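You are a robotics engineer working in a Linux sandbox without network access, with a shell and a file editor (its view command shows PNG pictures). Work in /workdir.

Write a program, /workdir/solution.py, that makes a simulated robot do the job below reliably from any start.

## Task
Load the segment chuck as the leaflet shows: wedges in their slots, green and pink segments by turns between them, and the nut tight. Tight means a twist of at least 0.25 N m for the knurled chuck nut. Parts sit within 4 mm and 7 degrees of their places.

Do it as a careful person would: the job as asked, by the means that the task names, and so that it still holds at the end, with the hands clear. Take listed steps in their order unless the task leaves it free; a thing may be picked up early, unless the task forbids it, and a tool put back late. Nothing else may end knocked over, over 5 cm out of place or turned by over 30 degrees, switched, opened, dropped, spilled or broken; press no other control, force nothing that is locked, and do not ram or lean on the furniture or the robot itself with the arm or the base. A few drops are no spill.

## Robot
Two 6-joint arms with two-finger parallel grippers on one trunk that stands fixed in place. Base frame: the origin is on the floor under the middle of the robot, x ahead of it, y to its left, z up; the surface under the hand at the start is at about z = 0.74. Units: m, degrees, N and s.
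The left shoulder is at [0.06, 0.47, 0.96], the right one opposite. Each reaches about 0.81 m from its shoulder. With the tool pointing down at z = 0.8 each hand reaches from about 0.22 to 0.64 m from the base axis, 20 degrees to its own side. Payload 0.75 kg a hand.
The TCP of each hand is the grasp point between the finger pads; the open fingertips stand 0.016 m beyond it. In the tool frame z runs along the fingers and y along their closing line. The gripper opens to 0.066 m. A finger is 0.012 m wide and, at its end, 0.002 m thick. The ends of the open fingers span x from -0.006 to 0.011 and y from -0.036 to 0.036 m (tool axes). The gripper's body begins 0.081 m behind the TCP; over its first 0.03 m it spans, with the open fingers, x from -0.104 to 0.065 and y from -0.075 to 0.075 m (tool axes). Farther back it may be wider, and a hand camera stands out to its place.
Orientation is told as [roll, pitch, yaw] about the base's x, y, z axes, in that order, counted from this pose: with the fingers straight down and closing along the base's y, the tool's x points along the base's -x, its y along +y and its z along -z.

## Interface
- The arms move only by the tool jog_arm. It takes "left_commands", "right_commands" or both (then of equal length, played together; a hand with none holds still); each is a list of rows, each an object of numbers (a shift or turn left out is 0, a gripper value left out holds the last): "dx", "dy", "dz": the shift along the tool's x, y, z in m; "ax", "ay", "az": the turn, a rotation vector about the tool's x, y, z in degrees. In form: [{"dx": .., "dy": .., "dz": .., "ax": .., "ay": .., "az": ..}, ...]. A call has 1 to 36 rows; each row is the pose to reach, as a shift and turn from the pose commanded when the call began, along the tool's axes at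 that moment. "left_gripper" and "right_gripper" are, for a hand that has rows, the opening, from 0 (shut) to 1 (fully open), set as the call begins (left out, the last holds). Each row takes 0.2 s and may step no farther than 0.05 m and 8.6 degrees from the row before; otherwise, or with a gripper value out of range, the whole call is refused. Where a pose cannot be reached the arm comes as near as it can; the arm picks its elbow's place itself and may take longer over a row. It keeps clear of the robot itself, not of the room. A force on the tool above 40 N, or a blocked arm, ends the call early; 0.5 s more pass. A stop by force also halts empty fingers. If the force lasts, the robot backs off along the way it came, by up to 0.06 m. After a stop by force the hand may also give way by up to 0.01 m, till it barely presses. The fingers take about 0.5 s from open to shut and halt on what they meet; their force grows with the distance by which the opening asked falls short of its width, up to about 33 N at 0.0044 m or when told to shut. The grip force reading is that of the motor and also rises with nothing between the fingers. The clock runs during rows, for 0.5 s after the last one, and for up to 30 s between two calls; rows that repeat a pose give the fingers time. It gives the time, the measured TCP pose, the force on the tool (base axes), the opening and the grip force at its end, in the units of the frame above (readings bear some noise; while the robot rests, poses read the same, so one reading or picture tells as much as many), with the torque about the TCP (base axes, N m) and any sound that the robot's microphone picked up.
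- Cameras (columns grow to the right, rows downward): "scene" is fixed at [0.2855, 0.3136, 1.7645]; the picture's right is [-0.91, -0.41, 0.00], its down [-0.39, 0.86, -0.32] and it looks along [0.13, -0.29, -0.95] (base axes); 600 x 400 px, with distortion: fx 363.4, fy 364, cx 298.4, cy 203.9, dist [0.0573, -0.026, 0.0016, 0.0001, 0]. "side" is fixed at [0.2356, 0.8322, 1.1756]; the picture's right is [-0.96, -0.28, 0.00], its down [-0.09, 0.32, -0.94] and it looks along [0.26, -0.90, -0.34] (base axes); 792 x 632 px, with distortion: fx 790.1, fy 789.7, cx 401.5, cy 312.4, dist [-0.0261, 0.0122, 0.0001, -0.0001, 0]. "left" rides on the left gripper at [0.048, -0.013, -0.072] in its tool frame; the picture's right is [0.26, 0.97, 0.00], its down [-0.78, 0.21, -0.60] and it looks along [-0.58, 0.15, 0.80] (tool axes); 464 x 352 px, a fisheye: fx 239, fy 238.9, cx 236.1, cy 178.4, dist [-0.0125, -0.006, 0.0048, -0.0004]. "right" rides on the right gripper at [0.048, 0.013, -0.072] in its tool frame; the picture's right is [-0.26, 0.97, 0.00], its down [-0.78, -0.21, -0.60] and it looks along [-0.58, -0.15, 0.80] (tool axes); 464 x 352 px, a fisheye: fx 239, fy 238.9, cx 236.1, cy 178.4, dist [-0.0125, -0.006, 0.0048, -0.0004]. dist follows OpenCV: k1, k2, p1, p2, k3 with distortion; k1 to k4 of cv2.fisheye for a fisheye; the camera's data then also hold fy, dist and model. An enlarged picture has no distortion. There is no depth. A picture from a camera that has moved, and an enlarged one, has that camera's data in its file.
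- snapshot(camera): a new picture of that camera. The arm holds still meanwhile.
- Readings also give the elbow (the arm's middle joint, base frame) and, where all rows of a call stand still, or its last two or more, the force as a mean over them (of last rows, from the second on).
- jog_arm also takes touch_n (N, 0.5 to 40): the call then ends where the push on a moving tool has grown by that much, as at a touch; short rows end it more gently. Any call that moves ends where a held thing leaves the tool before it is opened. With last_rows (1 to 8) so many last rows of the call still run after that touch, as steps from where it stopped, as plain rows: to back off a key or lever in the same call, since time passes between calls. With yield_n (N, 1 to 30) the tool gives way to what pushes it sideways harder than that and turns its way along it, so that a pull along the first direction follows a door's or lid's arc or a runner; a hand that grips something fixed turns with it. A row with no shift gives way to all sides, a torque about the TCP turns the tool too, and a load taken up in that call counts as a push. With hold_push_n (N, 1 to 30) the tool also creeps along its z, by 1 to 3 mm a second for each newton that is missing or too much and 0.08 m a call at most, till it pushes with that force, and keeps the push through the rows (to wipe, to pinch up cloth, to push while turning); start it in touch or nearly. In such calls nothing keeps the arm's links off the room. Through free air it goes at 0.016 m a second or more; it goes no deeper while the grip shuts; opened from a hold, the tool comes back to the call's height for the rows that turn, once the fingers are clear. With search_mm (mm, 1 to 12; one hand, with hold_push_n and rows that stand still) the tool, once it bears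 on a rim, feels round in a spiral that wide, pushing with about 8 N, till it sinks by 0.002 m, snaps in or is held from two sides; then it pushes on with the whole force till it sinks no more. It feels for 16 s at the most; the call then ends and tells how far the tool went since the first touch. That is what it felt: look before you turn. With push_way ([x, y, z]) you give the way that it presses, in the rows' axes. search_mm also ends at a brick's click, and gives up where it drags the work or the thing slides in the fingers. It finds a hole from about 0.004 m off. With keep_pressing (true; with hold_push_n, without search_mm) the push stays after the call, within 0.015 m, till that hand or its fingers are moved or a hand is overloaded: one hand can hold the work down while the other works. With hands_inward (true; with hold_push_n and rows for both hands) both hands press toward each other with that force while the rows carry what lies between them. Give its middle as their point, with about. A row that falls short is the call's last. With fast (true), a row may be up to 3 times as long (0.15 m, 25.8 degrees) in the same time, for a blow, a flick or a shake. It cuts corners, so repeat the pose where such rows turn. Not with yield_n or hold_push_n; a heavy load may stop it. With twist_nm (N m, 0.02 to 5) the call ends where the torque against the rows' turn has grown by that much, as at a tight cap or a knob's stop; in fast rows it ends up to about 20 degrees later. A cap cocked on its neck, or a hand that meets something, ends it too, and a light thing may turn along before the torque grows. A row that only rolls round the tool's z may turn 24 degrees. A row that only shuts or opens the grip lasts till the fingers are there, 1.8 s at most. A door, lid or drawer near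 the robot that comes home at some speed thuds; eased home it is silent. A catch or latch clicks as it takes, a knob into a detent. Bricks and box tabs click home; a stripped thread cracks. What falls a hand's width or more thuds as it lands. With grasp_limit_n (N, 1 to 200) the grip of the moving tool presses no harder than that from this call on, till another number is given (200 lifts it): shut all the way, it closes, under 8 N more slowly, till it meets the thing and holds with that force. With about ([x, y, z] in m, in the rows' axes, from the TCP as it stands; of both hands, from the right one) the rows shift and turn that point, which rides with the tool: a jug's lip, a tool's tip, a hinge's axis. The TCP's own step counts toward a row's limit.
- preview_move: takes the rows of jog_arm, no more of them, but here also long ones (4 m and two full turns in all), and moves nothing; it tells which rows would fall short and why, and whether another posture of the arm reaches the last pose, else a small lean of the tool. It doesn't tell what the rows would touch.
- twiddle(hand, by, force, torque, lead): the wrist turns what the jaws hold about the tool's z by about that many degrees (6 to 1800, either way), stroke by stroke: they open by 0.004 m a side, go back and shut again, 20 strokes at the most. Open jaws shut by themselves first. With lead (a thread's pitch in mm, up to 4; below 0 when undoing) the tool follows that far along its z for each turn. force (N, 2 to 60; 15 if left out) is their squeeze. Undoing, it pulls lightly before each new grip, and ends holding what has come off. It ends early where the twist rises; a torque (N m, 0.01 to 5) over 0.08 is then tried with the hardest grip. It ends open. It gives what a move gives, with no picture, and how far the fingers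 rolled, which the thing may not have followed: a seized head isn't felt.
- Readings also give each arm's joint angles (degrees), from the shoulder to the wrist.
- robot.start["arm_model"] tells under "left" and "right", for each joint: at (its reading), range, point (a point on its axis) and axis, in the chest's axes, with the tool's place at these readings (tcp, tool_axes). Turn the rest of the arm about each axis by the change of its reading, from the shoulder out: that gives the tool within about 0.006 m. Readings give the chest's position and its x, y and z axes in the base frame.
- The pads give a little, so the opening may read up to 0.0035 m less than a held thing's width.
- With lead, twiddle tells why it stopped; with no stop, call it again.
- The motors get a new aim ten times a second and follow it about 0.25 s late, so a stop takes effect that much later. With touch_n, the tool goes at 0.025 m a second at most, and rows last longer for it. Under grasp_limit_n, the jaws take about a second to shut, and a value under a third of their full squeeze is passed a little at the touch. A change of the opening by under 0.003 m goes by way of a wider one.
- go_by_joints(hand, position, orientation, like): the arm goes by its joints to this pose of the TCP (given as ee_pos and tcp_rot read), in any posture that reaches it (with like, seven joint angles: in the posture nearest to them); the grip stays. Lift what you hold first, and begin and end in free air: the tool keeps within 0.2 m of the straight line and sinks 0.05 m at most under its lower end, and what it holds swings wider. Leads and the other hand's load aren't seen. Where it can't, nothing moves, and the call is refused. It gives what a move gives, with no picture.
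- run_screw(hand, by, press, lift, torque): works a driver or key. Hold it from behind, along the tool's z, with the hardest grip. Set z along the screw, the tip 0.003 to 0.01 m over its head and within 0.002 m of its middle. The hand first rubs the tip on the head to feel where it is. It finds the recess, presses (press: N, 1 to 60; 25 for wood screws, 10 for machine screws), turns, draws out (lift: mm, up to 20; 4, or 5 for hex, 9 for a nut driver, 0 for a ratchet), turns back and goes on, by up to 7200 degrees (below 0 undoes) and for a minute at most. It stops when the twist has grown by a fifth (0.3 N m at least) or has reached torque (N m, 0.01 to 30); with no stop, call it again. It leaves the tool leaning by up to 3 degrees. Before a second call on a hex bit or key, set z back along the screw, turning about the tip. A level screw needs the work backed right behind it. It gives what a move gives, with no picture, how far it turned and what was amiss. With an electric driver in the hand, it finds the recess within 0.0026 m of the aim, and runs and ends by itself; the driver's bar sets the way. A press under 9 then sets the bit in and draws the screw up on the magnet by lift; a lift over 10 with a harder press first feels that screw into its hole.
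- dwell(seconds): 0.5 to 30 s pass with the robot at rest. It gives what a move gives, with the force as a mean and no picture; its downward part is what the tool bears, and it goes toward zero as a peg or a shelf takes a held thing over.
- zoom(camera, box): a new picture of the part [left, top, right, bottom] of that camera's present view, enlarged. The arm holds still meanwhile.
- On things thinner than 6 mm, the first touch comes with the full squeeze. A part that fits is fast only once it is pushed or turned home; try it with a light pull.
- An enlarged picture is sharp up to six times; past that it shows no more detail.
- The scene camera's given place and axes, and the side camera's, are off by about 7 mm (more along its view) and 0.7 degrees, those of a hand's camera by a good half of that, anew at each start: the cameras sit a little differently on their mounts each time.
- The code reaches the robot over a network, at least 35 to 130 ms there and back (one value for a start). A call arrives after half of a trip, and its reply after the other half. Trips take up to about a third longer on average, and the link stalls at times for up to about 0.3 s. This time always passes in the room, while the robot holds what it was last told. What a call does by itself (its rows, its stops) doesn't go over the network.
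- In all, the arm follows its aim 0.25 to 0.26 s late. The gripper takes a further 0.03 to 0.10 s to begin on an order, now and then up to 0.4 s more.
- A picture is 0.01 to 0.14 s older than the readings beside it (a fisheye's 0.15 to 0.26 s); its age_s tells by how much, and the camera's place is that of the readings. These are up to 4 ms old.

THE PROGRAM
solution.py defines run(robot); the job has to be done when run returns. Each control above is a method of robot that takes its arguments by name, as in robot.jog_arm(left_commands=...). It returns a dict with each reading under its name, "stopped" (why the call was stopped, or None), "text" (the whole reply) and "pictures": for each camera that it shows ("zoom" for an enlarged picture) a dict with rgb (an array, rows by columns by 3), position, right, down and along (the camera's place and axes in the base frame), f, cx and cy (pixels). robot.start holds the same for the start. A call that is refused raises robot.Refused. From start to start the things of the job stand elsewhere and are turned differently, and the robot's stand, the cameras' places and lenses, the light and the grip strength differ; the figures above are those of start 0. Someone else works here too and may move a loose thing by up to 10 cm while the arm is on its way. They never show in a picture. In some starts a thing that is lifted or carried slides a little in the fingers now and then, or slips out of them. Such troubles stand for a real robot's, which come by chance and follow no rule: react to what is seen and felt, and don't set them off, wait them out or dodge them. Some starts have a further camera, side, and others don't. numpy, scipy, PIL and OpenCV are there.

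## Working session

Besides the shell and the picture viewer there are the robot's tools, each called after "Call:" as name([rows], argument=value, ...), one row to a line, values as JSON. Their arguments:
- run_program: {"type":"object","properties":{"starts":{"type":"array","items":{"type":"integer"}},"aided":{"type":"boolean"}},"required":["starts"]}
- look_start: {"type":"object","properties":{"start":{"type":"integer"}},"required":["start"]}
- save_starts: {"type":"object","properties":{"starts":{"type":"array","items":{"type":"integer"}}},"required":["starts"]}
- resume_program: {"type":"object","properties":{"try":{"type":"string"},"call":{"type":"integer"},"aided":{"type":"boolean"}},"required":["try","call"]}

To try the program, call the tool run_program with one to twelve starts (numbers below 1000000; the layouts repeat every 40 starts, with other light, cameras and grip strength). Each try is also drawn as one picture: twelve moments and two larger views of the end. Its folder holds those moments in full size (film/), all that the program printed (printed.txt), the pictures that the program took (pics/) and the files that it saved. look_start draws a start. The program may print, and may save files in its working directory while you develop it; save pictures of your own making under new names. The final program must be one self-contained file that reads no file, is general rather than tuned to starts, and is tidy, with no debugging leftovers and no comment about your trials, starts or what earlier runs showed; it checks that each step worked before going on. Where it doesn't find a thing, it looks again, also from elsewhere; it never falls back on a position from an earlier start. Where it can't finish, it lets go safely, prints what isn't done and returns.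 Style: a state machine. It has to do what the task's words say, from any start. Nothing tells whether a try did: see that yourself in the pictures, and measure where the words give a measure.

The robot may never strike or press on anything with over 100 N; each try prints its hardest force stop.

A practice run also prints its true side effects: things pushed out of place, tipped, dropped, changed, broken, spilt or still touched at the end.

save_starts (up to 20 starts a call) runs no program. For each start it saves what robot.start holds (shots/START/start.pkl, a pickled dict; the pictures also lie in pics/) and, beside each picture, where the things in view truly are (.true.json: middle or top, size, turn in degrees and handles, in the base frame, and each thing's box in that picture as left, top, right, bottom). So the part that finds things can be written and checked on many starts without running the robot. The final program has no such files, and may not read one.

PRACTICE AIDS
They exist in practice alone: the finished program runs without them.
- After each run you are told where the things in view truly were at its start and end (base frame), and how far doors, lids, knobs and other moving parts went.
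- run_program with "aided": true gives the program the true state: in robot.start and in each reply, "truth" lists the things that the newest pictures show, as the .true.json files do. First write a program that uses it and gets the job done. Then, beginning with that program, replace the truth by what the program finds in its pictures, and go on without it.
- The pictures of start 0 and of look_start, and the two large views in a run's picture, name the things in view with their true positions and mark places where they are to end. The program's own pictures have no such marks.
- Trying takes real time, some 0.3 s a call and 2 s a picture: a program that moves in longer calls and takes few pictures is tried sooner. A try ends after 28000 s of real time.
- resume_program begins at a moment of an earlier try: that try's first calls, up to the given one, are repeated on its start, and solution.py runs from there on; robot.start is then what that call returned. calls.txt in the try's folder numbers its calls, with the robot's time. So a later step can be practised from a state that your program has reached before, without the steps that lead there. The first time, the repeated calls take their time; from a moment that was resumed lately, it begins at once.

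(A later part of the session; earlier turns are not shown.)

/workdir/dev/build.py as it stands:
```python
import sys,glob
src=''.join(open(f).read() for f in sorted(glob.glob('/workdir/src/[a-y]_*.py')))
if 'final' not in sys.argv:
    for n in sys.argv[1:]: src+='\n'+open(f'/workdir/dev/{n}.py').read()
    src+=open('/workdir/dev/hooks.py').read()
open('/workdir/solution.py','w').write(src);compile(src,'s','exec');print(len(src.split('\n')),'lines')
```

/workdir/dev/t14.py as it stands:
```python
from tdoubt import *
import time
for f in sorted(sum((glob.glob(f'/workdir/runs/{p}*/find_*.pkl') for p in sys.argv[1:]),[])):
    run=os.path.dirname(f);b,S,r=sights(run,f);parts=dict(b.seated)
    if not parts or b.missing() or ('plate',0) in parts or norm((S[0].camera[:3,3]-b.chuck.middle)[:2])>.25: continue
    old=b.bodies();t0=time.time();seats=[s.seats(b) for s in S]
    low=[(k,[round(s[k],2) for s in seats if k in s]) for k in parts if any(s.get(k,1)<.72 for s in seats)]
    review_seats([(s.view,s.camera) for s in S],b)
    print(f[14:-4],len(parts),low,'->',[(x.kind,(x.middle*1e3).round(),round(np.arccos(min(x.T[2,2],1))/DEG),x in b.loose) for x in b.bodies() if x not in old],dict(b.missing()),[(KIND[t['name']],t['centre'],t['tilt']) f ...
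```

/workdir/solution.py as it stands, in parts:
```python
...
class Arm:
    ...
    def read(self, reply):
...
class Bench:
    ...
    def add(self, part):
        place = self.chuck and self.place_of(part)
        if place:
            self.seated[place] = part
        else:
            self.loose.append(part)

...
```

```bash
cd /workdir && python3 dev/build.py final && sed -n 1,90p solution.py && python3 -m pyflakes solution.py 2>&1 | head; grep -n "truth\|open(\|pickle\|imwrite\|print(\|TODO\|debug\|start [0-9]\|trial" solution.py; awk 'length>120' solution.py | wc -l
```

```text
2279 lines
"""Loads the segment chuck: six wedges, green and pink segments by turns, clamp plate, collar and a tight nut.

The scene camera finds the things by colour and outline. The arms' readings are millimetres and degrees off, so
every step is guided by the hand's camera: the known shapes are fitted to the edges in its picture, which tells
where the hand truly is and how a part sits in the fingers. Class Job, at the end, is the state machine.
Lengths are in metres and angles in radians; poses are 4 x 4 matrices in the base frame unless said otherwise.
"""

import itertools
from collections import Counter, namedtuple
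from functools import cached_property, lru_cache

import cv2
import numpy as np
from scipy.optimize import linear_sum_assignment
from scipy.spatial.transform import Rotation

MM = 1e-3
DEG = np.pi / 180
X, Y, UP = np.eye(3)
TABLE_Z = 0.74


# ---------------------------------------------------------------- poses

def rot(vector):
    return cv2.Rodrigues(np.asarray(vector, float))[0]


def rot_vector(R):
    return Rotation.from_matrix(R).as_rotvec()


def pose(p=(0, 0, 0), R=None):
    T = np.eye(4)
    T[:3, 3] = p
    if R is not None:
        T[:3, :3] = R
    return T


def flat_pose(x, y, yaw=0.0, z=TABLE_Z):
    return pose((x, y, z), rot(UP * yaw))


def inverse(T):
    return np.linalg.inv(T)


def apply(T, points):
    return np.asarray(points) @ T[:3, :3].T + T[:3, 3]


def shifted(T, shift):
    T = T.copy()
    T[..., :3, 3] += shift
    return T


def nudged(T, step):
    """T after a shift and a turn (six numbers) along its own axes."""
    return T @ pose(step[:3], rot(step[3:]))


def difference(A, B):
    """The step along A's axes that leads from A to B."""
    D = inverse(A) @ B
    return np.r_[D[:3, 3], rot_vector(D[:3, :3])]


def yaw_of(T):
    return np.arctan2(T[1, 0], T[0, 0])


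def norm(v):
    return np.linalg.norm(v, axis=-1)


def unit(v):
    return v / np.maximum(norm(v), 1e-12)[..., None]


def heading(angle):
    return np.stack([np.cos(angle), np.sin(angle), 0 * angle], -1)


# ---------------------------------------------------------------- shapes

class Shape:
    """A thing's visible edges and the convex solids that it is made of, in its own frame."""
python3.13: No module named pyflakes
1779:            trials = [(first.guesses(kind, seed, resting(kind)), SLIDING, 1.15)]
1783:                trials += [(placed[:1], SLIDING, 1.2), (sum(map(caught, placed[:1]), []), TUMBLING, 1.1),
1786:            find = max(((try_guess(order, bench, body, freedom), favour) for bodies, freedom, favour in trials
1867:                print(f"Trouble: {trouble}.")
1879:        print("Not done: " + ", ".join(undone) if undone else f"Done: the nut is tight at {self.twist:.2f} N m.")
0
```

```bash
cd /workdir && cat > tmp/unused.py <<'EOF'
import ast,re,collections
s=open('solution.py').read();t=ast.parse(s)
words=collections.Counter(re.findall(r'\w+',s))
names=set()
for n in ast.walk(t):
    if isinstance(n,(ast.FunctionDef,ast.ClassDef)): names.add(n.name)
    if isinstance(n,ast.Name) and isinstance(n.ctx,ast.Store): names.add(n.id)
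    if isinstance(n,ast.Attribute) and isinstance(n.ctx,ast.Store): names.add(n.attr)
    if isinstance(n,ast.alias): names.add(n.asname or n.name)
print([n for n in names if words[n]<2])
EOF
python3 tmp/unused.py; grep -n "#" solution.py | grep -v "# ----" | sed 's/.*#/#/' | cut -c1-125 | head -70
```

```text
[]
# point, direction, two face normals, chamfer, rounded
# radius, bottom, top
# face normals, face offsets, corners
# inner radius, height of a rim round a hollow
# an edge seen end-on counts for little
# half the lead that friction takes up
# for each metre beyond the first half
# for each newton that is carried
# an empty hand that reads more, upward, is in touch
# degrees that a plan keeps from each joint's ends
# a joint with less to do is left at rest
# of where a joint comes to rest
# N m a radian
# the longest steps of a row
# x and z below which the robot's stand is in the way
# how many looks in a row may fail before it is calibrated anew
# the held body, in the tool frame
# its pose as it was gripped, or after it last slid
# its pose as the last picture alone showed it
# the command's lead at which friction bears nothing
# how each joint was last driven
# -- what the camera teaches
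# joint offsets, shift of the base, step of the tool in this posture
# -- moving
# the faces, besides its foot, that a part may come to lie on
# A place has a pose in the chuck's frame and a way in. The part's foot is first held at the height "hover",
# then lowered to "gate", both at the radial offset "aside" where it has more room, and only there brought over
# its place. On its way down from there it passes ledges on which it may catch.
# x of the table's near edge
# the chuck along the way that it is to be slid
# tool poses at which something has gone wrong
# the part that a hand last dealt with, as it was last known
# the share of a body's edges that must be found for it to count as seen
# the same for a part whose seat is being checked
# the point of the tool that goes to a grip's contact point
# For each kind: closing axis, width along it, and contact points (mm) with what each costs.
# how far the fingers go to push a part into the open
# within this of its shoulder a hand can stand upright over the nut
# a pull that passes farther from the shoulder bends the arm too much
# a hand that pulls the chuck nearer would meet the robot's stand
# For each colour: its hue, how narrowly that is taken, and the least strength that counts.
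# the share of its edges that a new find must show
# the same for a seated part to be beyond doubt
# a glaring face passes for grey
# the wrist's way to either side, and its turn in a row
# the TCP's height over the nut's foot, and the gap that clears it
# twists on the nut, N m
# a part that has turned farther in the fingers is taken anew
# with so many parts in, all seats are looked over
# two turns of a hand, and how far back it stands
# whether the chuck is still to be found
# whether the seated parts want a closer look
# the most parts that have been in place
# picks and troubles since then
# the most that the nut has been tightened with, once it was down
# whatever it is, the hands are first freed safely
# -- steps that the states share
# -- states
```

```bash
cd /workdir && grep -n "\boptions\b" src/i_find.py; sed -i 's/trials = \[(first.guesses/groups = [(first.guesses/; s/trials += \[(placed/groups += [(placed/; s/favour in trials$/favour in groups/' src/i_find.py && grep -n "trials\|groups" src/*.py && python3 dev/build.py final && (cd dev && python3 t14.py 035_start336 | head -1 | cut -c1-200) && rm -rf tmp/src_v12 && cp -r src tmp/src_v12 && cp solution.py tmp/final_v12.py && md5sum solution.py
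```

```text
src/i_find.py:249:            groups = [(first.guesses(kind, seed, resting(kind)), SLIDING, 1.15)]
src/i_find.py:253:                groups += [(placed[:1], SLIDING, 1.2), (sum(map(caught, placed[:1]), []), TUMBLING, 1.1),
src/i_find.py:256:            find = max(((try_guess(order, bench, body, freedom), favour) for bodies, freedom, favour in groups
2279 lines
035_start336/find_463 12 [(('slot', 5), [np.float64(0.4), np.float64(0.8)])] -> [('wedge', array([386., -63., 778.]), 13, True)] {} [('wedge', [0.379, -0.081, 0.777], 14)] 2.6s
de0efa4495a321dfe1a9b2378f82cdc9  solution.py
```

Call:
run_program(starts=[360,361,362,363,364,365,366,367,368,369,370,371])

```text
start 360: the program ran to its end; ended at 1148 s after 686 calls; force stops 0; side effects: none; picture: runs/040_start360/film.png
truly, at the start (base frame, m): chuck body middle [0.514, -0.072, 0.787], turned -78.0 degrees; brass wedge middle [0.609, -0.229, 0.755], turned -8.0 degrees; coarse grinding segment middle [0.564, 0.107, 0.782], turned 49.0 degrees; brass wedge middle [0.549, -0.29, 0.755], turned 63.0 degrees; fine grinding segment middle [0.42, 0.099, 0.782], turned -175.0 degrees; brass wedge middle [0.607, -0.375, 0.755], turned -11.0 degrees; coarse grinding segment middle [0.646, 0.234, 0.782], turned 171.0 degrees; brass wedge middle [0.462, -0.237, 0.755], turned -76.0 degrees; fine grinding segment middle [0.573, 0.205, 0.782], turned -137.0 degrees; brass wedge middle [0.45, -0.312, 0.755], turned -11.0 degrees; coarse grinding segment middle [0.623, 0.363, 0.782], turned 153.0 degrees; brass wedge middle [0.324, -0.273, 0.755], turned -10.0 degrees; fine grinding segment middle [0.435, 0.315, 0.782], turned -93.0 degrees; clamp plate middle [0.362, 0.225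, 0.753], turned 177.0 degrees; thrust collar middle [0.34, -0.158, 0.744], turned 49.0 degrees; knurled chuck nut middle [0.436, -0.394, 0.749], turned 60.0 degrees
truly, at the end (base frame, m): chuck body middle [0.362, 0.013, 0.787], turned -81.0 degrees; brass wedge middle [0.352, 0.077, 0.771], turned 99.0 degrees; coarse grinding segment middle [0.438, 0.024, 0.798], turned 9.0 degrees; brass wedge middle [0.422, -0.01, 0.771], turned -21.0 degrees; fine grinding segment middle [0.39, 0.084, 0.798], turned 69.0 degrees; brass wedge middle [0.412, 0.053, 0.771], turned 39.0 degrees; coarse grinding segment middle [0.336, -0.06, 0.798], turned -110.0 degrees; brass wedge middle [0.373, -0.05, 0.771], turned -80.0 degrees; fine grinding segment middle [0.286, -0.001, 0.798], turned -171.0 degrees; brass wedge middle [0.313, -0.028, 0.771], turned -140.0 degrees; coarse grinding segment middle [0.313, 0.072, 0.798], turned 129.0 degrees; brass wedge middle [0.302, 0.036, 0.771], turned 159.0 degrees; fine grinding segment middle [0.41, -0.046, 0.798], turned -50.0 degrees; clamp plate middle [0.362, 0.013, 0.799], turned 86.0 degrees; thrust collar middle [0.362, 0.014, 0.816], turned -20.0 degrees; knurled chuck nut middle [0.362, 0.013, 0.83], turned -116.0 degrees
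Trouble: the right arm stopped in row 9 (right hand): the held thing left the tool; the commanded pose is now the measured one.
Trouble: the right arm stopped in row 6 (right hand): the held thing left the tool; the commanded pose is now the measured one.
Done: the nut is tight at 0.45 N m.

start 361: the program ran to its end; ended at 1084 s after 671 calls; force stops 0; side effects: none; picture: runs/040_start361/film.png
truly, at the start (base frame, m): chuck body middle [0.411, 0.049, 0.787], turned -140.0 degrees; brass wedge middle [0.537, -0.132, 0.755], turned -158.0 degrees; coarse grinding segment middle [0.528, 0.222, 0.782], turned -90.0 degrees; brass wedge middle [0.522, -0.195, 0.755], turned 5.0 degrees; fine grinding segment middle [0.395, 0.255, 0.782], turned -167.0 degrees; brass wedge middle [0.595, -0.293, 0.755], turned -13.0 degrees; coarse grinding segment middle [0.529, 0.29, 0.782], turned 180.0 degrees; brass wedge middle [0.411, -0.134, 0.755], turned -1.0 degrees; fine grinding segment middle [0.293, 0.243, 0.782], turned 167.0 degrees; brass wedge middle [0.373, -0.208, 0.755], turned -68.0 degrees; coarse grinding segment middle [0.522, 0.392, 0.782], turned -153.0 degrees; brass wedge middle [0.467, -0.29, 0.755], turned -148.0 degrees; fine grinding segment middle [0.423, 0.382, 0.782], turned -167.0 degrees; clamp plate middle [0.3, 0.425, 0.753], turned -27.0 degrees; thrust collar middle [0.469, -0.385, 0.744], turned -14.0 degrees; knurled chuck nut middle [0.271, -0.228, 0.749], turned 66.0 degrees
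truly, at the end (base frame, m): chuck body middle [0.343, -0.013, 0.787], turned -140.0 degrees; brass wedge middle [0.355, -0.076, 0.771], turned -80.0 degrees; coarse grinding segment middle [0.294, 0.046, 0.798], turned 129.0 degrees; brass wedge middle [0.404, -0.035, 0.771], turned -20.0 degrees; fine grinding segment middle [0.393, -0.072, 0.798], turned -50.0 degrees; brass wedge middle [0.333, 0.051, 0.771], turned 100.0 degrees; coarse grinding segment middle [0.318, -0.086, 0.798], turned -110.0 degrees; brass wedge middle [0.393, 0.028, 0.771], turned 39.0 degrees; fine grinding segment middle [0.267, -0.026, 0.798], turned -171.0 degrees; brass wedge middle [0.284, 0.009, 0.771], turned 159.0 degrees; coarse grinding segment middle [0.42, -0.001, 0.798], turned 10.0 degrees; brass wedge middle [0.294, -0.054, 0.771], turned -140.0 degrees; fine grinding segment middle [0.371, 0.059, 0.798], turned 69.0 degrees; clamp plate middle [0.343, -0.013, 0.799], turned 68.0 degrees; thrust collar middle [0.344, -0.012, 0.816], turned -53.0 degrees; knurled chuck nut middle [0.343, -0.013, 0.83], turned 77.0 degrees
Trouble: the wedge does not show as it should.
Done: the nut is tight at 0.43 N m.

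start 362: the program ran to its end; ended at 1027 s after 648 calls; force stops 0; side effects: none; picture: runs/040_start362/film.png
truly, at the start (base frame, m): chuck body middle [0.469, -0.046, 0.787], turned -116.0 degrees; brass wedge middle [0.61, -0.227, 0.755], turned 10.0 degrees; coarse grinding segment middle [0.543, 0.142, 0.782], turned -166.0 degrees; brass wedge middle [0.555, -0.308, 0.755], turned -110.0 degrees; fine grinding segment middle [0.452, 0.137, 0.782], turned -173.0 degrees; brass wedge middle [0.529, -0.431, 0.755], turned -98.0 degrees; coarse grinding segment middle [0.695, 0.181, 0.782], turned 148.0 degrees; brass wedge middle [0.49, -0.242, 0.755], turned 8.0 degrees; fine grinding segment middle [0.331, 0.144, 0.782], turned 173.0 degrees; brass wedge middle [0.337, -0.255, 0.755], turned -21.0 degrees; coarse grinding segment middle [0.54, 0.324, 0.782], turned -167.0 degrees; brass wedge middle [0.461, -0.431, 0.755], turned 2.0 degrees; fine grinding segment middle [0.478, 0.341, 0.782], turned -178.0 degrees; clamp plate middle [0.367, 0.297, 0.753], turned 107.0 degrees; thrust collar middle [0.649, -0.361, 0.744], turned 120.0 degrees; knurled chuck nut middle [0.339, -0.369, 0.749], turned -122.0 degrees
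truly, at the end (base frame, m): chuck body middle [0.351, -0.01, 0.787], turned -111.0 degrees; brass wedge middle [0.375, 0.05, 0.771], turned 69.0 degrees; coarse grinding segment middle [0.291, -0.059, 0.798], turned -141.0 degrees; brass wedge middle [0.328, -0.069, 0.771], turned -111.0 degrees; fine grinding segment middle [0.279, 0.017, 0.798], turned 159.0 degrees; brass wedge middle [0.414, 0.0, 0.771], turned 9.0 degrees; coarse grinding segment middle [0.423, -0.037, 0.798], turned -21.0 degrees; brass wedge middle [0.311, 0.041, 0.771], turned 129.0 degrees; fine grinding segment middle [0.362, -0.087, 0.798], turned -81.0 degrees; brass wedge middle [0.391, -0.06, 0.771], turned -51.0 degrees; coarse grinding segment middle [0.34, 0.066, 0.798], turned 99.0 degrees; brass wedge middle [0.288, -0.02, 0.771], turned -171.0 degrees; fine grinding segment middle [0.412, 0.038, 0.798], turned 39.0 degrees; clamp plate middle [0.351, -0.01, 0.799], turned -12.0 degrees; thrust collar middle [0.351, -0.009, 0.816], turned 152.0 degrees; knurled chuck nut middle [0.351, -0.01, 0.83], turned 83.0 degrees
Trouble: the wedge slipped out of the fingers.
Done: the nut is tight at 0.46 N m.

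start 363: the program ran to its end; ended at 965 s after 602 calls; force stops 0; side effects: none; picture: runs/040_start363/film.png
truly, at the start (base frame, m): chuck body middle [0.51, -0.098, 0.787], turned -93.0 degrees; brass wedge middle [0.613, -0.286, 0.755], turned -16.0 degrees; coarse grinding segment middle [0.598, 0.083, 0.782], turned 127.0 degrees; brass wedge middle [0.595, -0.337, 0.755], turned -1.0 degrees; fine grinding segment middle [0.414, 0.068, 0.782], turned -167.0 degrees; brass wedge middle [0.583, -0.388, 0.755], turned 3.0 degrees; coarse grinding segment middle [0.707, 0.195, 0.782], turned -159.0 degrees; brass wedge middle [0.522, -0.265, 0.755], turned 5.0 degrees; fine grinding segment middle [0.61, 0.207, 0.782], turned 177.0 degrees; brass wedge middle [0.498, -0.362, 0.755], turned -30.0 degrees; coarse grinding segment middle [0.609, 0.303, 0.782], turned -173.0 degrees; brass wedge middle [0.508, -0.49, 0.755], turned 46.0 degrees; fine grinding segment middle [0.547, 0.199, 0.782], turned -41.0 degrees; clamp plate middle [0.396, 0.301, 0.753], turned 68.0 degrees; thrust collar middle [0.369, -0.202, 0.744], turned -127.0 degrees; knurled chuck nut middle [0.393, -0.354, 0.749], turned 78.0 degrees
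truly, at the end (base frame, m): chuck body middle [0.389, -0.014, 0.787], turned -96.0 degrees; brass wedge middle [0.395, 0.05, 0.771], turned 85.0 degrees; coarse grinding segment middle [0.435, 0.048, 0.798], turned 54.0 degrees; brass wedge middle [0.447, 0.012, 0.771], turned 24.0 degrees; fine grinding segment middle [0.465, -0.023, 0.798], turned -6.0 degrees; brass wedge middle [0.337, 0.024, 0.771], turned 144.0 degrees; coarse grinding segment middle [0.421, -0.085, 0.798], turned -66.0 degrees; brass wedge middle [0.382, -0.078, 0.771], turned -96.0 degrees; fine grinding segment middle [0.344, -0.078, 0.798], turned -126.0 degrees; brass wedge middle [0.44, -0.052, 0.771], turned -36.0 degrees; coarse grinding segment middle [0.311, -0.006, 0.798], turned 174.0 degrees; brass wedge middle [0.331, -0.039, 0.771], turned -157.0 degrees; fine grinding segment middle [0.357, 0.056, 0.798], turned 113.0 degrees; clamp plate middle [0.389, -0.015, 0.799], turned -71.0 degrees; thrust collar middle [0.388, -0.014, 0.816], turned 167.0 degrees; knurled chuck nut middle [0.389, -0.014, 0.83], turned -2.0 degrees
Trouble: the fingers did not get round the green.
Done: the nut is tight at 0.44 N m.

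start 364: the program ran to its end; ended at 939 s after 593 calls; force stops 0; side effects: none; picture: runs/040_start364/film.png
truly, at the start (base frame, m): chuck body middle [0.453, 0.017, 0.787], turned -88.0 degrees; brass wedge middle [0.49, -0.136, 0.755], turned -15.0 degrees; coarse grinding segment middle [0.526, 0.189, 0.782], turned 168.0 degrees; brass wedge middle [0.546, -0.292, 0.755], turned -14.0 degrees; fine grinding segment middle [0.424, 0.179, 0.782], turned 67.0 degrees; brass wedge middle [0.508, -0.366, 0.755], turned -25.0 degrees; coarse grinding segment middle [0.594, 0.265, 0.782], turned 173.0 degrees; brass wedge middle [0.53, -0.209, 0.755], turned -13.0 degrees; fine grinding segment middle [0.336, 0.166, 0.782], turned -122.0 degrees; brass wedge middle [0.295, -0.208, 0.755], turned -33.0 degrees; coarse grinding segment middle [0.586, 0.399, 0.782], turned 154.0 degrees; brass wedge middle [0.424, -0.377, 0.755], turned 153.0 degrees; fine grinding segment middle [0.506, 0.35, 0.782], turned 109.0 degrees; clamp plate middle [0.275, -0.003, 0.753], turned -1.0 degrees; thrust collar middle [0.339, -0.448, 0.744], turned -142.0 degrees; knurled chuck nut middle [0.417, -0.217, 0.749], turned 26.0 degrees
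truly, at the end (base frame, m): chuck body middle [0.361, -0.015, 0.787], turned -96.0 degrees; brass wedge middle [0.369, 0.049, 0.771], turned 84.0 degrees; coarse grinding segment middle [0.33, 0.055, 0.798], turned 113.0 degrees; brass wedge middle [0.31, 0.023, 0.771], turned 144.0 degrees; fine grinding segment middle [0.408, 0.047, 0.798], turned 54.0 degrees; brass wedge middle [0.303, -0.041, 0.771], turned -156.0 degrees; coarse grinding segment middle [0.317, -0.078, 0.798], turned -127.0 degrees; brass wedge middle [0.42, 0.011, 0.771], turned 24.0 degrees; fine grinding segment middle [0.394, -0.085, 0.798], turned -66.0 degrees; brass wedge middle [0.355, -0.078, 0.771], turned -96.0 degrees; coarse grinding segment middle [0.439, -0.024, 0.798], turned -6.0 degrees; brass wedge middle [0.414, -0.052, 0.771], turned -36.0 degrees; fine grinding segment middle [0.285, -0.008, 0.798], turned 173.0 degrees; clamp plate middle [0.361, -0.016, 0.799], turned -118.0 degrees; thrust collar middle [0.362, -0.015, 0.816], turned 112.0 degrees; knurled chuck nut middle [0.361, -0.015, 0.83], turned 117.0 degrees
Done: the nut is tight at 0.39 N m.

start 365: the program ran to its end; ended at 992 s after 608 calls; force stops 0; side effects: none; picture: runs/040_start365/film.png
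truly, at the start (base frame, m): chuck body middle [0.477, -0.065, 0.787], turned 116.0 degrees; brass wedge middle [0.638, -0.234, 0.755], turned 13.0 degrees; coarse grinding segment middle [0.606, 0.129, 0.782], turned -157.0 degrees; brass wedge middle [0.616, -0.307, 0.755], turned -14.0 degrees; fine grinding segment middle [0.477, 0.141, 0.782], turned -175.0 degrees; brass wedge middle [0.536, -0.295, 0.755], turned -28.0 degrees; coarse grinding segment middle [0.604, 0.223, 0.782], turned -17.0 degrees; brass wedge middle [0.471, -0.232, 0.755], turned 6.0 degrees; fine grinding segment middle [0.539, 0.224, 0.782], turned 174.0 degrees; brass wedge middle [0.452, -0.348, 0.755], turned 8.0 degrees; coarse grinding segment middle [0.6, 0.34, 0.782], turned 167.0 degrees; brass wedge middle [0.495, -0.442, 0.755], turned -17.0 degrees; fine grinding segment middle [0.463, 0.364, 0.782], turned 178.0 degrees; clamp plate middle [0.369, 0.194, 0.753], turned -163.0 degrees; thrust collar middle [0.366, -0.283, 0.744], turned 105.0 degrees; knurled chuck nut middle [0.309, -0.336, 0.749], turned 88.0 degrees
truly, at the end (base frame, m): chuck body middle [0.359, -0.004, 0.787], turned 119.0 degrees; brass wedge middle [0.393, 0.051, 0.771], turned 59.0 degrees; coarse grinding segment middle [0.294, 0.035, 0.798], turned 149.0 degrees; brass wedge middle [0.423, -0.004, 0.771], turned -1.0 degrees; fine grinding segment middle [0.292, -0.042, 0.798], turned -151.0 degrees; brass wedge middle [0.327, -0.059, 0.771], turned -120.0 degrees; coarse grinding segment middle [0.359, -0.081, 0.798], turned -90.0 degrees; brass wedge middle [0.329, 0.053, 0.771], turned 119.0 degrees; fine grinding segment middle [0.426, -0.044, 0.798], turned -31.0 degrees; brass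 wedge middle [0.295, -0.002, 0.771], turned 179.0 degrees; coarse grinding segment middle [0.428, 0.034, 0.798], turned 29.0 degrees; brass wedge middle [0.391, -0.06, 0.771], turned -60.0 degrees; fine grinding segment middle [0.361, 0.072, 0.798], turned 89.0 degrees; clamp plate middle [0.36, -0.004, 0.799], turned 136.0 degrees; thrust collar middle [0.36, -0.004, 0.816], turned 71.0 degrees; knurled chuck nut middle [0.359, -0.004, 0.83], turned -113.0 degrees
Trouble: the wedge does not show as it should.
Trouble: the chuck does not show as it should.
Done: the nut is tight at 0.42 N m.

start 366: the program ran to its end; ended at 1489 s after 973 calls; force stops 0; side effects: none; picture: runs/040_start366/film.png
truly, at the start (base frame, m): chuck body middle [0.369, 0.055, 0.787], turned 82.0 degrees; brass wedge middle [0.544, -0.106, 0.755], turned -60.0 degrees; coarse grinding segment middle [0.509, 0.254, 0.782], turned -160.0 degrees; brass wedge middle [0.49, -0.234, 0.755], turned -48.0 degrees; fine grinding segment middle [0.405, 0.225, 0.782], turned -158.0 degrees; brass wedge middle [0.541, -0.327, 0.755], turned 25.0 degrees; coarse grinding segment middle [0.519, 0.34, 0.782], turned -168.0 degrees; brass wedge middle [0.408, -0.152, 0.755], turned -10.0 degrees; fine grinding segment middle [0.457, 0.339, 0.782], turned 30.0 degrees; brass wedge middle [0.396, -0.214, 0.755], turned -22.0 degrees; coarse grinding segment middle [0.507, 0.437, 0.782], turned -88.0 degrees; brass wedge middle [0.372, -0.319, 0.755], turned -47.0 degrees; fine grinding segment middle [0.408, 0.47, 0.782], turned -149.0 degrees; clamp plate middle [0.289, 0.333, 0.753], turned -66.0 degrees; thrust collar middle [0.486, -0.121, 0.744], turned 169.0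 degrees; knurled chuck nut middle [0.269, -0.135, 0.749], turned 129.0 degrees
truly, at the end (base frame, m): chuck body middle [0.339, -0.005, 0.787], turned 82.0 degrees; brass wedge middle [0.349, 0.058, 0.771], turned 82.0 degrees; coarse grinding segment middle [0.291, -0.066, 0.798], turned -129.0 degrees; brass wedge middle [0.389, -0.045, 0.771], turned -38.0 degrees; fine grinding segment middle [0.263, 0.006, 0.798], turned 172.0 degrees; brass wedge middle [0.289, 0.035, 0.771], turned 142.0 degrees; coarse grinding segment middle [0.416, -0.017, 0.798], turned -9.0 degrees; brass wedge middle [0.399, 0.018, 0.771], turned 20.0 degrees; fine grinding segment middle [0.367, -0.077, 0.798], turned -68.0 degrees; brass wedge middle [0.329, -0.068, 0.771], turned -98.0 degrees; coarse grinding segment middle [0.311, 0.067, 0.798], turned 112.0 degrees; brass wedge middle [0.28, -0.029, 0.771], turned -158.0 degrees; fine grinding segment middle [0.388, 0.054, 0.798], turned 51.0 degrees; clamp plate middle [0.339, -0.005, 0.799], turned 91.0 degrees; thrust collar middle [0.338, -0.005, 0.816], turned 68.0 degrees; knurled chuck nut middle [0.339, -0.006, 0.83], turned -57.0 degrees
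Trouble: the right arm stopped in row 8 (right hand): the held thing left the tool; the commanded pose is now the measured one.
Trouble: the wedge does not show as it should.
Trouble: the left arm stopped in row 6 (left hand): the held thing left the tool; the commanded pose is now the measured one.
Trouble: the right arm stopped in row 10 (right hand): the held thing left the tool; the commanded pose is now the measured one.
Trouble: the right arm stopped in row 10 (right hand): the held thing left the tool; the commanded pose is now the measured one.
Trouble: the nut did not take the thread.
Trouble: the nut did not take the thread.
Trouble: the nut did not take the thread.
Not done: nut not tight

start 367: the program ran to its end; ended at 915 s after 547 calls; force stops 0; side effects: none; picture: runs/040_start367/film.png
truly, at the start (base frame, m): chuck body middle [0.506, -0.035, 0.787], turned 18.0 degrees; brass wedge middle [0.598, -0.25, 0.755], turned -10.0 degrees; coarse grinding segment middle [0.65, 0.144, 0.782], turned -155.0 degrees; brass wedge middle [0.58, -0.336, 0.755], turned 10.0 degrees; fine grinding segment middle [0.335, 0.021, 0.782], turned 176.0 degrees; brass wedge middle [0.668, -0.372, 0.755], turned 14.0 degrees; coarse grinding segment middle [0.552, 0.251, 0.782], turned 147.0 degrees; brass wedge middle [0.397, -0.239, 0.755], turned 86.0 degrees; fine grinding segment middle [0.484, 0.182, 0.782], turned 175.0 degrees; brass wedge middle [0.503, -0.199, 0.755], turned 7.0 degrees; coarse grinding segment middle [0.638, 0.272, 0.782], turned -165.0 degrees; brass wedge middle [0.599, -0.441, 0.755], turned 97.0 degrees; fine grinding segment middle [0.44, 0.349, 0.782], turned 111.0 degrees; clamp plate middle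 [0.342, 0.212, 0.753], turned 137.0 degrees; thrust collar middle [0.33, -0.192, 0.744], turned 57.0 degrees; knurled chuck nut middle [0.292, -0.295, 0.749], turned 106.0 degrees
truly, at the end (base frame, m): chuck body middle [0.365, 0.002, 0.787], turned 24.0 degrees; brass wedge middle [0.372, 0.066, 0.771], turned 84.0 degrees; coarse grinding segment middle [0.335, 0.072, 0.798], turned 114.0 degrees; brass wedge middle [0.417, -0.036, 0.771], turned -35.0 degrees; fine grinding segment middle [0.397, -0.068, 0.798], turned -66.0 degrees; brass wedge middle [0.424, 0.027, 0.771], turned 24.0 degrees; coarse grinding segment middle [0.443, -0.006, 0.798], turned -6.0 degrees; brass wedge middle [0.358, -0.062, 0.771], turned -96.0 degrees; fine grinding segment middle [0.289, 0.008, 0.798], turned 174.0 degrees; brass wedge middle [0.313, 0.039, 0.771], turned 144.0 degrees; coarse grinding segment middle [0.32, -0.061, 0.798], turned -126.0 degrees; brass wedge middle [0.308, -0.025, 0.771], turned -156.0 degrees; fine grinding segment middle [0.411, 0.063, 0.798], turned 54.0 degrees; clamp plate middle [0.365, 0.001, 0.799], turned 46.0 degrees; thrust collar middle [0.366, 0.001, 0.816], turned -11.0 degrees; knurled chuck nut middle [0.365, 0.002, 0.83], turned 69.0 degrees
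Done: the nut is tight at 0.46 N m.

start 368: the program ran to its end; ended at 914 s after 540 calls; force stops 0; side effects: none; picture: runs/040_start368/film.png
truly, at the start (base frame, m): chuck body middle [0.4, -0.14, 0.787], turned 106.0 degrees; brass wedge middle [0.549, -0.32, 0.755], turned -1.0 degrees; coarse grinding segment middle [0.556, -0.021, 0.782], turned 173.0 degrees; brass wedge middle [0.539, -0.409, 0.755], turned 9.0 degrees; fine grinding segment middle [0.458, 0.04, 0.782], turned -165.0 degrees; brass wedge middle [0.555, -0.478, 0.755], turned -4.0 degrees; coarse grinding segment middle [0.581, 0.07, 0.782], turned -136.0 degrees; brass wedge middle [0.401, -0.344, 0.755], turned 122.0 degrees; fine grinding segment middle [0.495, 0.124, 0.782], turned -178.0 degrees; brass wedge middle [0.475, -0.342, 0.755], turned -34.0 degrees; coarse grinding segment middle [0.543, 0.174, 0.782], turned -180.0 degrees; brass wedge middle [0.448, -0.422, 0.755], turned 5.0 degrees; fine grinding segment middle [0.461, 0.262, 0.782], turned -161.0 degrees; clamp plate middle [0.354, 0.093, 0.753], turned 0.0 degrees; thrust collar middle [0.329, -0.443, 0.744], turned 46.0 degrees; knurled chuck nut middle [0.441, -0.49, 0.749], turned 147.0 degrees
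truly, at the end (base frame, m): chuck body middle [0.361, -0.082, 0.787], turned 105.0 degrees; brass wedge middle [0.423, -0.097, 0.771], turned -14.0 degrees; coarse grinding segment middle [0.341, -0.157, 0.798], turned -104.0 degrees; brass wedge middle [0.406, -0.036, 0.771], turned 45.0 degrees; fine grinding segment middle [0.417, -0.135, 0.798], turned -44.0 degrees; brass wedge middle [0.344, -0.02, 0.771], turned 105.0 degrees; coarse grinding segment middle [0.436, -0.061, 0.798], turned 16.0 degrees; brass wedge middle [0.377, -0.143, 0.771], turned -75.0 degrees; fine grinding segment middle [0.287, -0.104, 0.798], turned -165.0 degrees; brass wedge middle [0.317, -0.127, 0.771], turned -134.0 degrees; coarse grinding segment middle [0.306, -0.028, 0.798], turned 136.0 degrees; brass wedge middle [0.299, -0.066, 0.771], turned 166.0 degrees; fine grinding segment middle [0.382, -0.007, 0.798], turned 75.0 degrees; clamp plate middle [0.361, -0.082, 0.799], turned 31.0 degrees; thrust collar middle [0.361, -0.082, 0.816], turned -134.0 degrees; knurled chuck nut middle [0.361, -0.082, 0.83], turned -114.0 degrees
Done: the nut is tight at 0.40 N m.

start 369: the program ran to its end; ended at 1019 s after 618 calls; force stops 0; side effects: none; picture: runs/040_start369/film.png
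truly, at the start (base frame, m): chuck body middle [0.489, -0.153, 0.787], turned 106.0 degrees; brass wedge middle [0.597, -0.328, 0.755], turned 20.0 degrees; coarse grinding segment middle [0.572, 0.021, 0.782], turned 165.0 degrees; brass wedge middle [0.574, -0.394, 0.755], turned 116.0 degrees; fine grinding segment middle [0.438, 0.03, 0.782], turned -174.0 degrees; brass wedge middle [0.616, -0.48, 0.755], turned -10.0 degrees; coarse grinding segment middle [0.615, 0.14, 0.782], turned -163.0 degrees; brass wedge middle [0.418, -0.328, 0.755], turned -37.0 degrees; fine grinding segment middle [0.511, 0.037, 0.782], turned 0.0 degrees; brass wedge middle [0.452, -0.407, 0.755], turned -1.0 degrees; coarse grinding segment middle [0.535, 0.137, 0.782], turned -147.0 degrees; brass wedge middle [0.534, -0.519, 0.755], turned -28.0 degrees; fine grinding segment middle [0.342, 0.231, 0.782], turned 172.0 degrees; clamp plate middle [0.329, 0.088, 0.753], turned 119.0 degrees; thrust collar middle [0.683, -0.373, 0.744], turned 137.0 degrees; knurled chuck nut middle [0.294, -0.412, 0.749], turned 37.0 degrees
truly, at the end (base frame, m): chuck body middle [0.332, -0.087, 0.787], turned 105.0 degrees; brass wedge middle [0.378, -0.041, 0.771], turned 45.0 degrees; coarse grinding segment middle [0.313, -0.161, 0.798], turned -105.0 degrees; brass wedge middle [0.394, -0.103, 0.771], turned -15.0 degrees; fine grinding segment middle [0.387, -0.142, 0.798], turned -45.0 degrees; brass wedge middle [0.316, -0.025, 0.771], turned 105.0 degrees; coarse grinding segment middle [0.406, -0.067, 0.798], turned 15.0 degrees; brass wedge middle [0.287, -0.132, 0.771], turned -134.0 degrees; fine grinding segment middle [0.352, -0.013, 0.798], turned 75.0 degrees; brass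 wedge middle [0.349, -0.149, 0.771], turned -75.0 degrees; coarse grinding segment middle [0.278, -0.032, 0.798], turned 136.0 degrees; brass wedge middle [0.27, -0.07, 0.771], turned 165.0 degrees; fine grinding segment middle [0.258, -0.108, 0.798], turned -165.0 degrees; clamp plate middle [0.333, -0.086, 0.799], turned 88.0 degrees; thrust collar middle [0.333, -0.087, 0.816], turned -149.0 degrees; knurled chuck nut middle [0.332, -0.087, 0.83], turned 145.0 degrees
Trouble: the right arm stopped in row 10 (right hand): the held thing left the tool; the commanded pose is now the measured one.
Trouble: the right arm stopped in row 25 (right hand): the held thing left the tool; the commanded pose is now the measured one.
Done: the nut is tight at 0.44 N m.

start 370: the program ran to its end; ended at 989 s after 580 calls; force stops 0; side effects: none; picture: runs/040_start370/film.png
truly, at the start (base frame, m): chuck body middle [0.516, -0.074, 0.787], turned 88.0 degrees; brass wedge middle [0.638, -0.224, 0.755], turned -29.0 degrees; coarse grinding segment middle [0.632, 0.09, 0.782], turned -174.0 degrees; brass wedge middle [0.623, -0.297, 0.755], turned 11.0 degrees; fine grinding segment middle [0.509, 0.129, 0.782], turned 27.0 degrees; brass wedge middle [0.723, -0.355, 0.755], turned -5.0 degrees; coarse grinding segment middle [0.642, 0.241, 0.782], turned -177.0 degrees; brass wedge middle [0.438, -0.237, 0.755], turned 5.0 degrees; fine grinding segment middle [0.415, 0.252, 0.782], turned -175.0 degrees; brass wedge middle [0.565, -0.235, 0.755], turned -22.0 degrees; coarse grinding segment middle [0.747, 0.209, 0.782], turned 165.0 degrees; brass wedge middle [0.623, -0.376, 0.755], turned -28.0 degrees; fine grinding segment middle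 [0.475, 0.365, 0.782], turned -154.0 degrees; clamp plate middle [0.368, 0.133, 0.753], turned 73.0 degrees; thrust collar middle [0.362, -0.063, 0.744], turned 143.0 degrees; knurled chuck nut middle [0.446, -0.319, 0.749], turned 83.0 degrees
truly, at the end (base frame, m): chuck body middle [0.39, -0.042, 0.787], turned 91.0 degrees; brass wedge middle [0.389, 0.022, 0.771], turned 91.0 degrees; coarse grinding segment middle [0.428, 0.026, 0.798], turned 62.0 degrees; brass wedge middle [0.446, -0.074, 0.771], turned -29.0 degrees; fine grinding segment middle [0.468, -0.042, 0.798], turned 2.0 degrees; brass wedge middle [0.445, -0.008, 0.771], turned 32.0 degrees; coarse grinding segment middle [0.314, -0.044, 0.798], turned -179.0 degrees; brass wedge middle [0.391, -0.106, 0.771], turned -89.0 degrees; fine grinding segment middle [0.351, 0.024, 0.798], turned 122.0 degrees; brass wedge middle [0.336, -0.074, 0.771], turned -149.0 degrees; coarse grinding segment middle [0.43, -0.108, 0.798], turned -58.0 degrees; brass wedge middle [0.335, -0.011, 0.771], turned 151.0 degrees; fine grinding segment middle [0.353, -0.11, 0.798], turned -119.0 degrees; clamp plate middle [0.391, -0.042, 0.799], turned 103.0 degrees; thrust collar middle [0.39, -0.042, 0.816], turned -40.0 degrees; knurled chuck nut middle [0.39, -0.042, 0.83], turned 131.0 degrees
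Done: the nut is tight at 0.45 N m.

start 371: the program ran to its end; ended at 1316 s after 798 calls; force stops 0; side effects: none; picture: runs/040_start371/film.png
truly, at the start (base frame, m): chuck body middle [0.512, -0.032, 0.787], turned -176.0 degrees; brass wedge middle [0.615, -0.236, 0.755], turned -22.0 degrees; coarse grinding segment middle [0.627, 0.143, 0.782], turned 173.0 degrees; brass wedge middle [0.556, -0.34, 0.755], turned -11.0 degrees; fine grinding segment middle [0.402, 0.171, 0.782], turned -162.0 degrees; brass wedge middle [0.547, -0.439, 0.755], turned 19.0 degrees; coarse grinding segment middle [0.524, 0.176, 0.782], turned -88.0 degrees; brass wedge middle [0.37, -0.204, 0.755], turned -167.0 degrees; fine grinding segment middle [0.379, 0.258, 0.782], turned -156.0 degrees; brass wedge middle [0.455, -0.34, 0.755], turned -32.0 degrees; coarse grinding segment middle [0.633, 0.236, 0.782], turned 136.0 degrees; brass wedge middle [0.4, -0.431, 0.755], turned 17.0 degrees; fine grinding segment middle [0.456, 0.373, 0.782], turned 153.0 degrees; clamp plate middle [0.301, 0.01, 0.753], turned 88.0 degrees; thrust collar middle [0.32, -0.427, 0.744], turned 11.0 degrees; knurled chuck nut middle [0.493, -0.212, 0.749], turned 102.0 degrees
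truly, at the end (base frame, m): chuck body middle [0.366, 0.009, 0.787], turned -175.0 degrees; brass wedge middle [0.393, 0.068, 0.771], turned 65.0 degrees; coarse grinding segment middle [0.437, -0.023, 0.798], turned -25.0 degrees; brass wedge middle [0.33, 0.062, 0.771], turned 125.0 degrees; fine grinding segment middle [0.296, 0.042, 0.798], turned 155.0 degrees; brass wedge middle [0.403, -0.043, 0.771], turned -56.0 degrees; coarse grinding segment middle [0.304, -0.036, 0.798], turned -145.0 degrees; brass wedge middle [0.339, -0.049, 0.771], turned -115.0 degrees; fine grinding segment middle [0.43, 0.052, 0.798], turned 35.0 degrees; brass wedge middle [0.43, 0.014, 0.771], turned 5.0 degrees; coarse grinding segment middle [0.36, 0.086, 0.798], turned 95.0 degrees; brass wedge middle [0.303, 0.003, 0.771], turned -174.0 degrees; fine grinding segment middle [0.373, -0.068, 0.798], turned -84.0 degrees; clamp plate middle [0.366, 0.009, 0.799], turned 178.0 degrees; thrust collar middle [0.366, 0.01, 0.816], turned -62.0 degrees; knurled chuck nut middle [0.366, 0.009, 0.83], turned 90.0 degrees
Trouble: the plate does not show as it should.
Trouble: the left arm stopped in row 11 (left hand): the held thing left the tool; the commanded pose is now the measured one.
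Done: the nut is tight at 0.46 N m.
```

```bash
cd /workdir; ls runs/040_start366 | head; ls runs/040_start366/pics | wc -l; tail -150 runs/040_start366/calls.txt | cut -c1-150 | awk '{printf "%s | ", $0} END {print ""}' | cut -c1-3500
```

```text
calls.txt
film
film.png
pics
printed.txt
solution.py
690
824 1205.8 s jog_arm | 825 1206.7 s jog_arm | 826 1208.7 s jog_arm | 827 1208.7 s snapshot | 828 1214.6 s jog_arm | 829 1214.7 s zoom | 830 1214.9 s zoom | 831 1215.2 s zoom | 832 1215.4 s zoom | 833 1215.6 s zoom | 834 1215.8 s zoom | 835 1216.0 s zoom | 836 1216.2 s zoom | 837 1216.4 s zoom | 838 1222.0 s jog_arm | 839 1222.1 s snapshot | 840 1226.1 s jog_arm | 841 1226.2 s snapshot | 842 1231.1 s jog_arm | 843 1231.2 s snapshot | 844 1233.3 s jog_arm | 845 1233.4 s snapshot | 846 1235.5 s jog_arm | 847 1236.5 s jog_arm | 848 1237.9 s jog_arm | 849 1239.7 s jog_arm | 850 1246.3 s jog_arm | 851 1249.2 s jog_arm | 852 1249.3 s snapshot | 853 1251.4 s jog_arm | 854 1251.5 s snapshot | 855 1253.0 s jog_arm | 856 1254.0 s jog_arm | 857 1255.4 s jog_arm | 858 1256.5 s jog_arm | 859 1263.3 s jog_arm | 860 1264.6 s jog_arm | 861 1265.8 s jog_arm | 862 1266.8 s jog_arm | 863 1271.1 s jog_arm | 864 1271.1 s snapshot | 865 1273.1 s jog_arm | 866 1274.3 s jog_arm | 867 1275.7 s jog_arm | 868 1280.1 s jog_arm | 869 1281.0 s jog_arm | 870 1285.4 s jog_arm | 871 1285.5 s snapshot | 872 1287.1 s jog_arm | 873 1288.5 s jog_arm | 874 1292.9 s jog_arm | 875 1293.8 s jog_arm | 876 1298.4 s jog_arm | 877 1298.5 s snapshot | 878 1300.3 s jog_arm | 879 1304.6 s jog_arm | 880 1305.6 s jog_arm | 881 1310.0 s jog_arm | 882 1310.0 s snapshot | 883 1311.9 s jog_arm | 884 1316.2 s jog_arm | 885 1317.0 s jog_arm | 886 1321.5 s jog_arm | 887 1321.5 s snapshot | 888 1323.3 s jog_arm | 889 1327.7 s jog_arm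 | 890 1328.6 s jog_arm | 891 1333.0 s jog_arm | 892 1333.0 s snapshot | 893 1334.9 s jog_arm | 894 1339.2 s jog_arm | 895 1340.2 s jog_arm | 896 1344.6 s jog_arm | 897 1344.7 s snapshot | 898 1346.0 s jog_arm | 899 1347.0 s jog_arm | 900 1347.9 s jog_arm | 901 1349.4 s jog_arm | 902 1353.9 s jog_arm | 903 1354.7 s jog_arm | 904 1359.0 s jog_arm | 905 1359.1 s snapshot | 906 1361.0 s jog_arm | 907 1365.4 s jog_arm | 908 1366.4 s jog_arm | 909 1370.7 s jog_arm | 910 1370.8 s snapshot | 911 1372.1 s jog_arm | 912 1373.0 s jog_arm | 913 1374.5 s jog_arm | 914 1378.8 s jog_arm | 915 1379.8 s jog_arm | 916 1384.2 s jog_arm | 917 1384.2 s snapshot | 918 1385.7 s jog_arm | 919 1386.9 s jog_arm | 920 1388.4 s jog_arm | 921 1392.7 s jog_arm | 922 1393.7 s jog_arm | 923 1398.0 s jog_arm | 924 1398.1 s snapshot | 925 1399.4 s jog_arm | 926 1400.4 s jog_arm | 927 1401.3 s jog_arm | 928 1402.8 s jog_arm | 929 1407.2 s jog_arm | 930 1408.1 s jog_arm | 931 1412.5 s jog_arm | 932 1412.5 s snapshot | 933 1414.4 s jog_arm | 934 1418.8 s jog_arm | 935 1419.7 s jog_arm | 936 1424.1 s jog_arm | 937 1424.2 s snapshot | 938 1425.5 s jog_arm | 939 1427.0 s jog_arm | 940 1431.7 s jog_arm | 941 1432.7 s jog_arm | 942 1437.0 s jog_arm | 943 1437.1 s snapshot | 944 1438.9 s jog_arm | 945 1443.7 s jog_arm | 946 1444.6 s jog_arm | 947 1449.0 s jog_arm | 948 1449.0 s snapshot | 949 1450.9 s jog_arm | 950 1455.3 s jog_arm | 951 1456.3 s jog_arm | 952 1460.6 s jog_arm | 953 1460.7 s snapshot | 954 1462.5 s jog_arm | 955 1466.9 s jog_arm | 956 1467.8 s jog_arm | 957 1472.2 s jog_arm | 958 1472.2 s snapshot | 959 1474.1 s jog_arm | 960 1478.4 s jog_arm | 961 1479.6 s jog_arm | 962 1481.6 s jog_arm | 963 1481.6 s snapshot | 964 1487.7 s jog_arm | 965 1487.9 s zoom | 966 1488.1 s zoom | 967 1488.3 s zoom |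 968 1488.5 s zoom | 969 1488.7 s zoom | 970 1488.9 s zoom | 971 1489.1 s zoom | 972 1489.3 s zoom | 973 1489.5 s zoom | 
```

View /workdir/runs/040_start366/film.png

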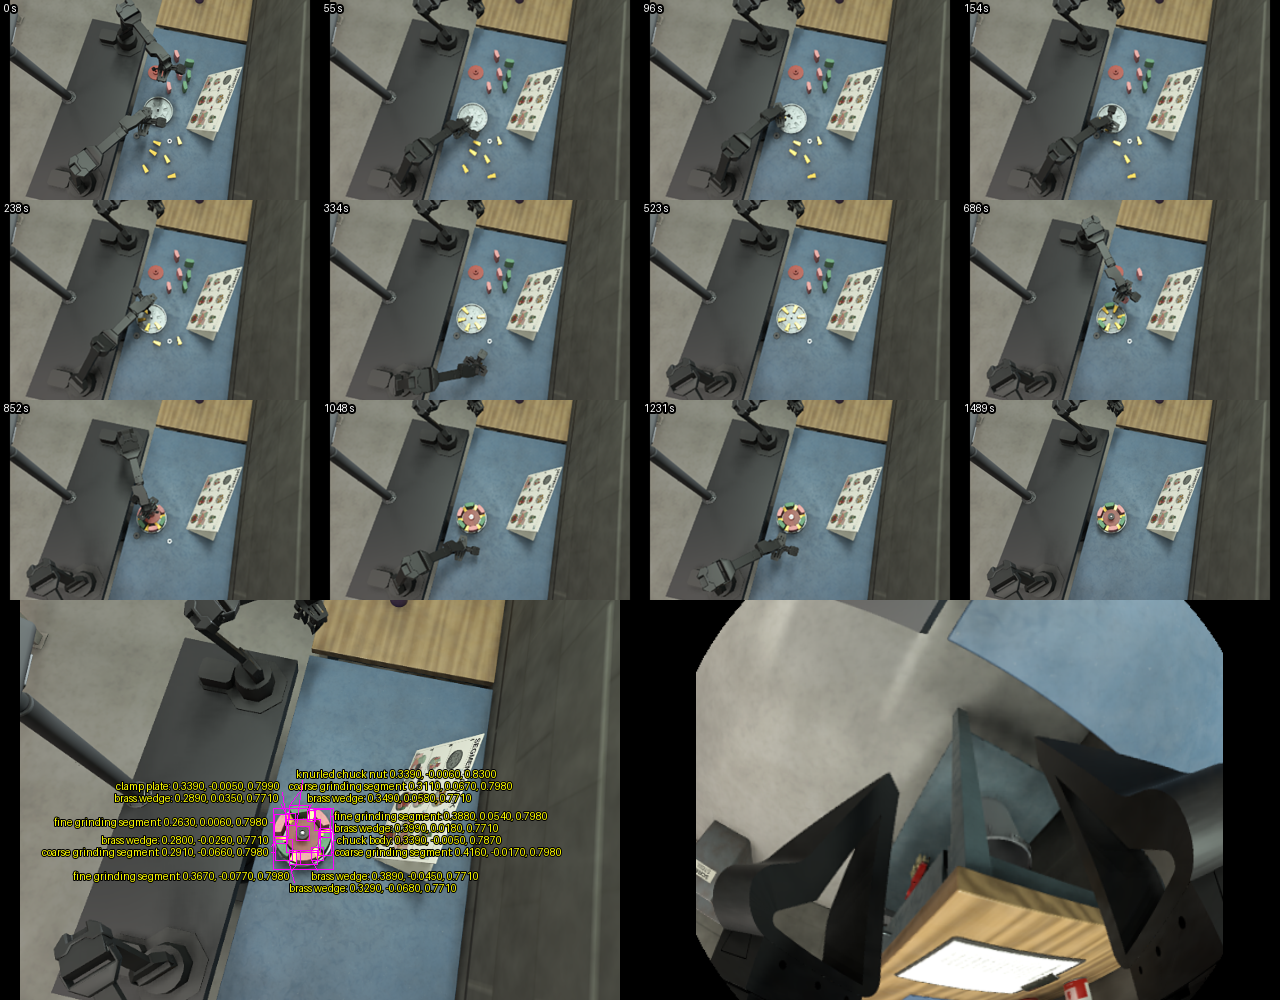

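```bash
cd /workdir && ls runs/040_start366/pics | grep png | grep -v zoom | tail -48 | tr '\n' ' '; grep -n "" runs/040_start366/calls.txt | sed -n 690,823p | grep -v zoom | awk '{printf "%s:%s%s ", $2, $1, substr($4,1,1)}' | sed 's/[0-9.]*:[0-9]*://g' | cut -c1-900; cat runs/040_start366/printed.txt | cut -c1-80
```

```text
750_right.png 752_right.png 758_right.png 760_right.png 762_right.png 774_right.png 776_right.png 785_right.png 797_right.png 799_right.png 801_right.png 803_right.png 805_right.png 812_right.png 814_right.png 816_right.png 829_right.png 831_right.png 837_right.png 849_right.png 851_right.png 853_right.png 855_right.png 863_right.png 865_right.png 867_right.png 878_right.png 880_right.png 886_right.png 898_right.png 900_right.png 903_right.png 905_right.png 912_right.png 914_right.png 924_right.png 931_right.png 938_right.png 943_right.png 948_right.png 953_right.png 958_right.png 966_right.png 972_right.png 979_right.png 986_right.png 994_right.png 999_right.png 691j 692s 693j 694s 695j 696s 697j 698j 699j 700j 701j 702s 703j 704s 705j 706s 707j 708j 709j 710j 711j 712j 713j 714d 715d 716j 717j 718s 719j 720s 721j 722j 723j 724j 725j 726j 727j 728s 729j 739j 740s 741j 742s 743j 744s 745j 746s 747j 748s 749j 750j 751j 752j 753j 754j 755s 756j 757s 758j 759s 760j 761j 762j 763j 764j 765j 766j 767d 768d 769j 770j 771s 772j 773s 774j 775j 776j 777j 778j 779s 780j 790j 791s 792j 793s 794j 795s 796j 797s 798j 799j 800j 801j 802j 803j 804s 805j 806s 807j 808s 809j 810j 811j 812j 813j 814d 815d 816j 817j 818j 819s 820j 821s 822j 823j 
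Trouble: the right arm stopped in row 8 (right hand): the held thing left the to
Trouble: the wedge does not show as it should.
Trouble: the left arm stopped in row 6 (left hand): the held thing left the tool
Trouble: the right arm stopped in row 10 (right hand): the held thing left the t
Trouble: the right arm stopped in row 10 (right hand): the held thing left the t
Trouble: the nut did not take the thread.
Trouble: the nut did not take the thread.
Trouble: the nut did not take the thread.
Not done: nut not tight
```

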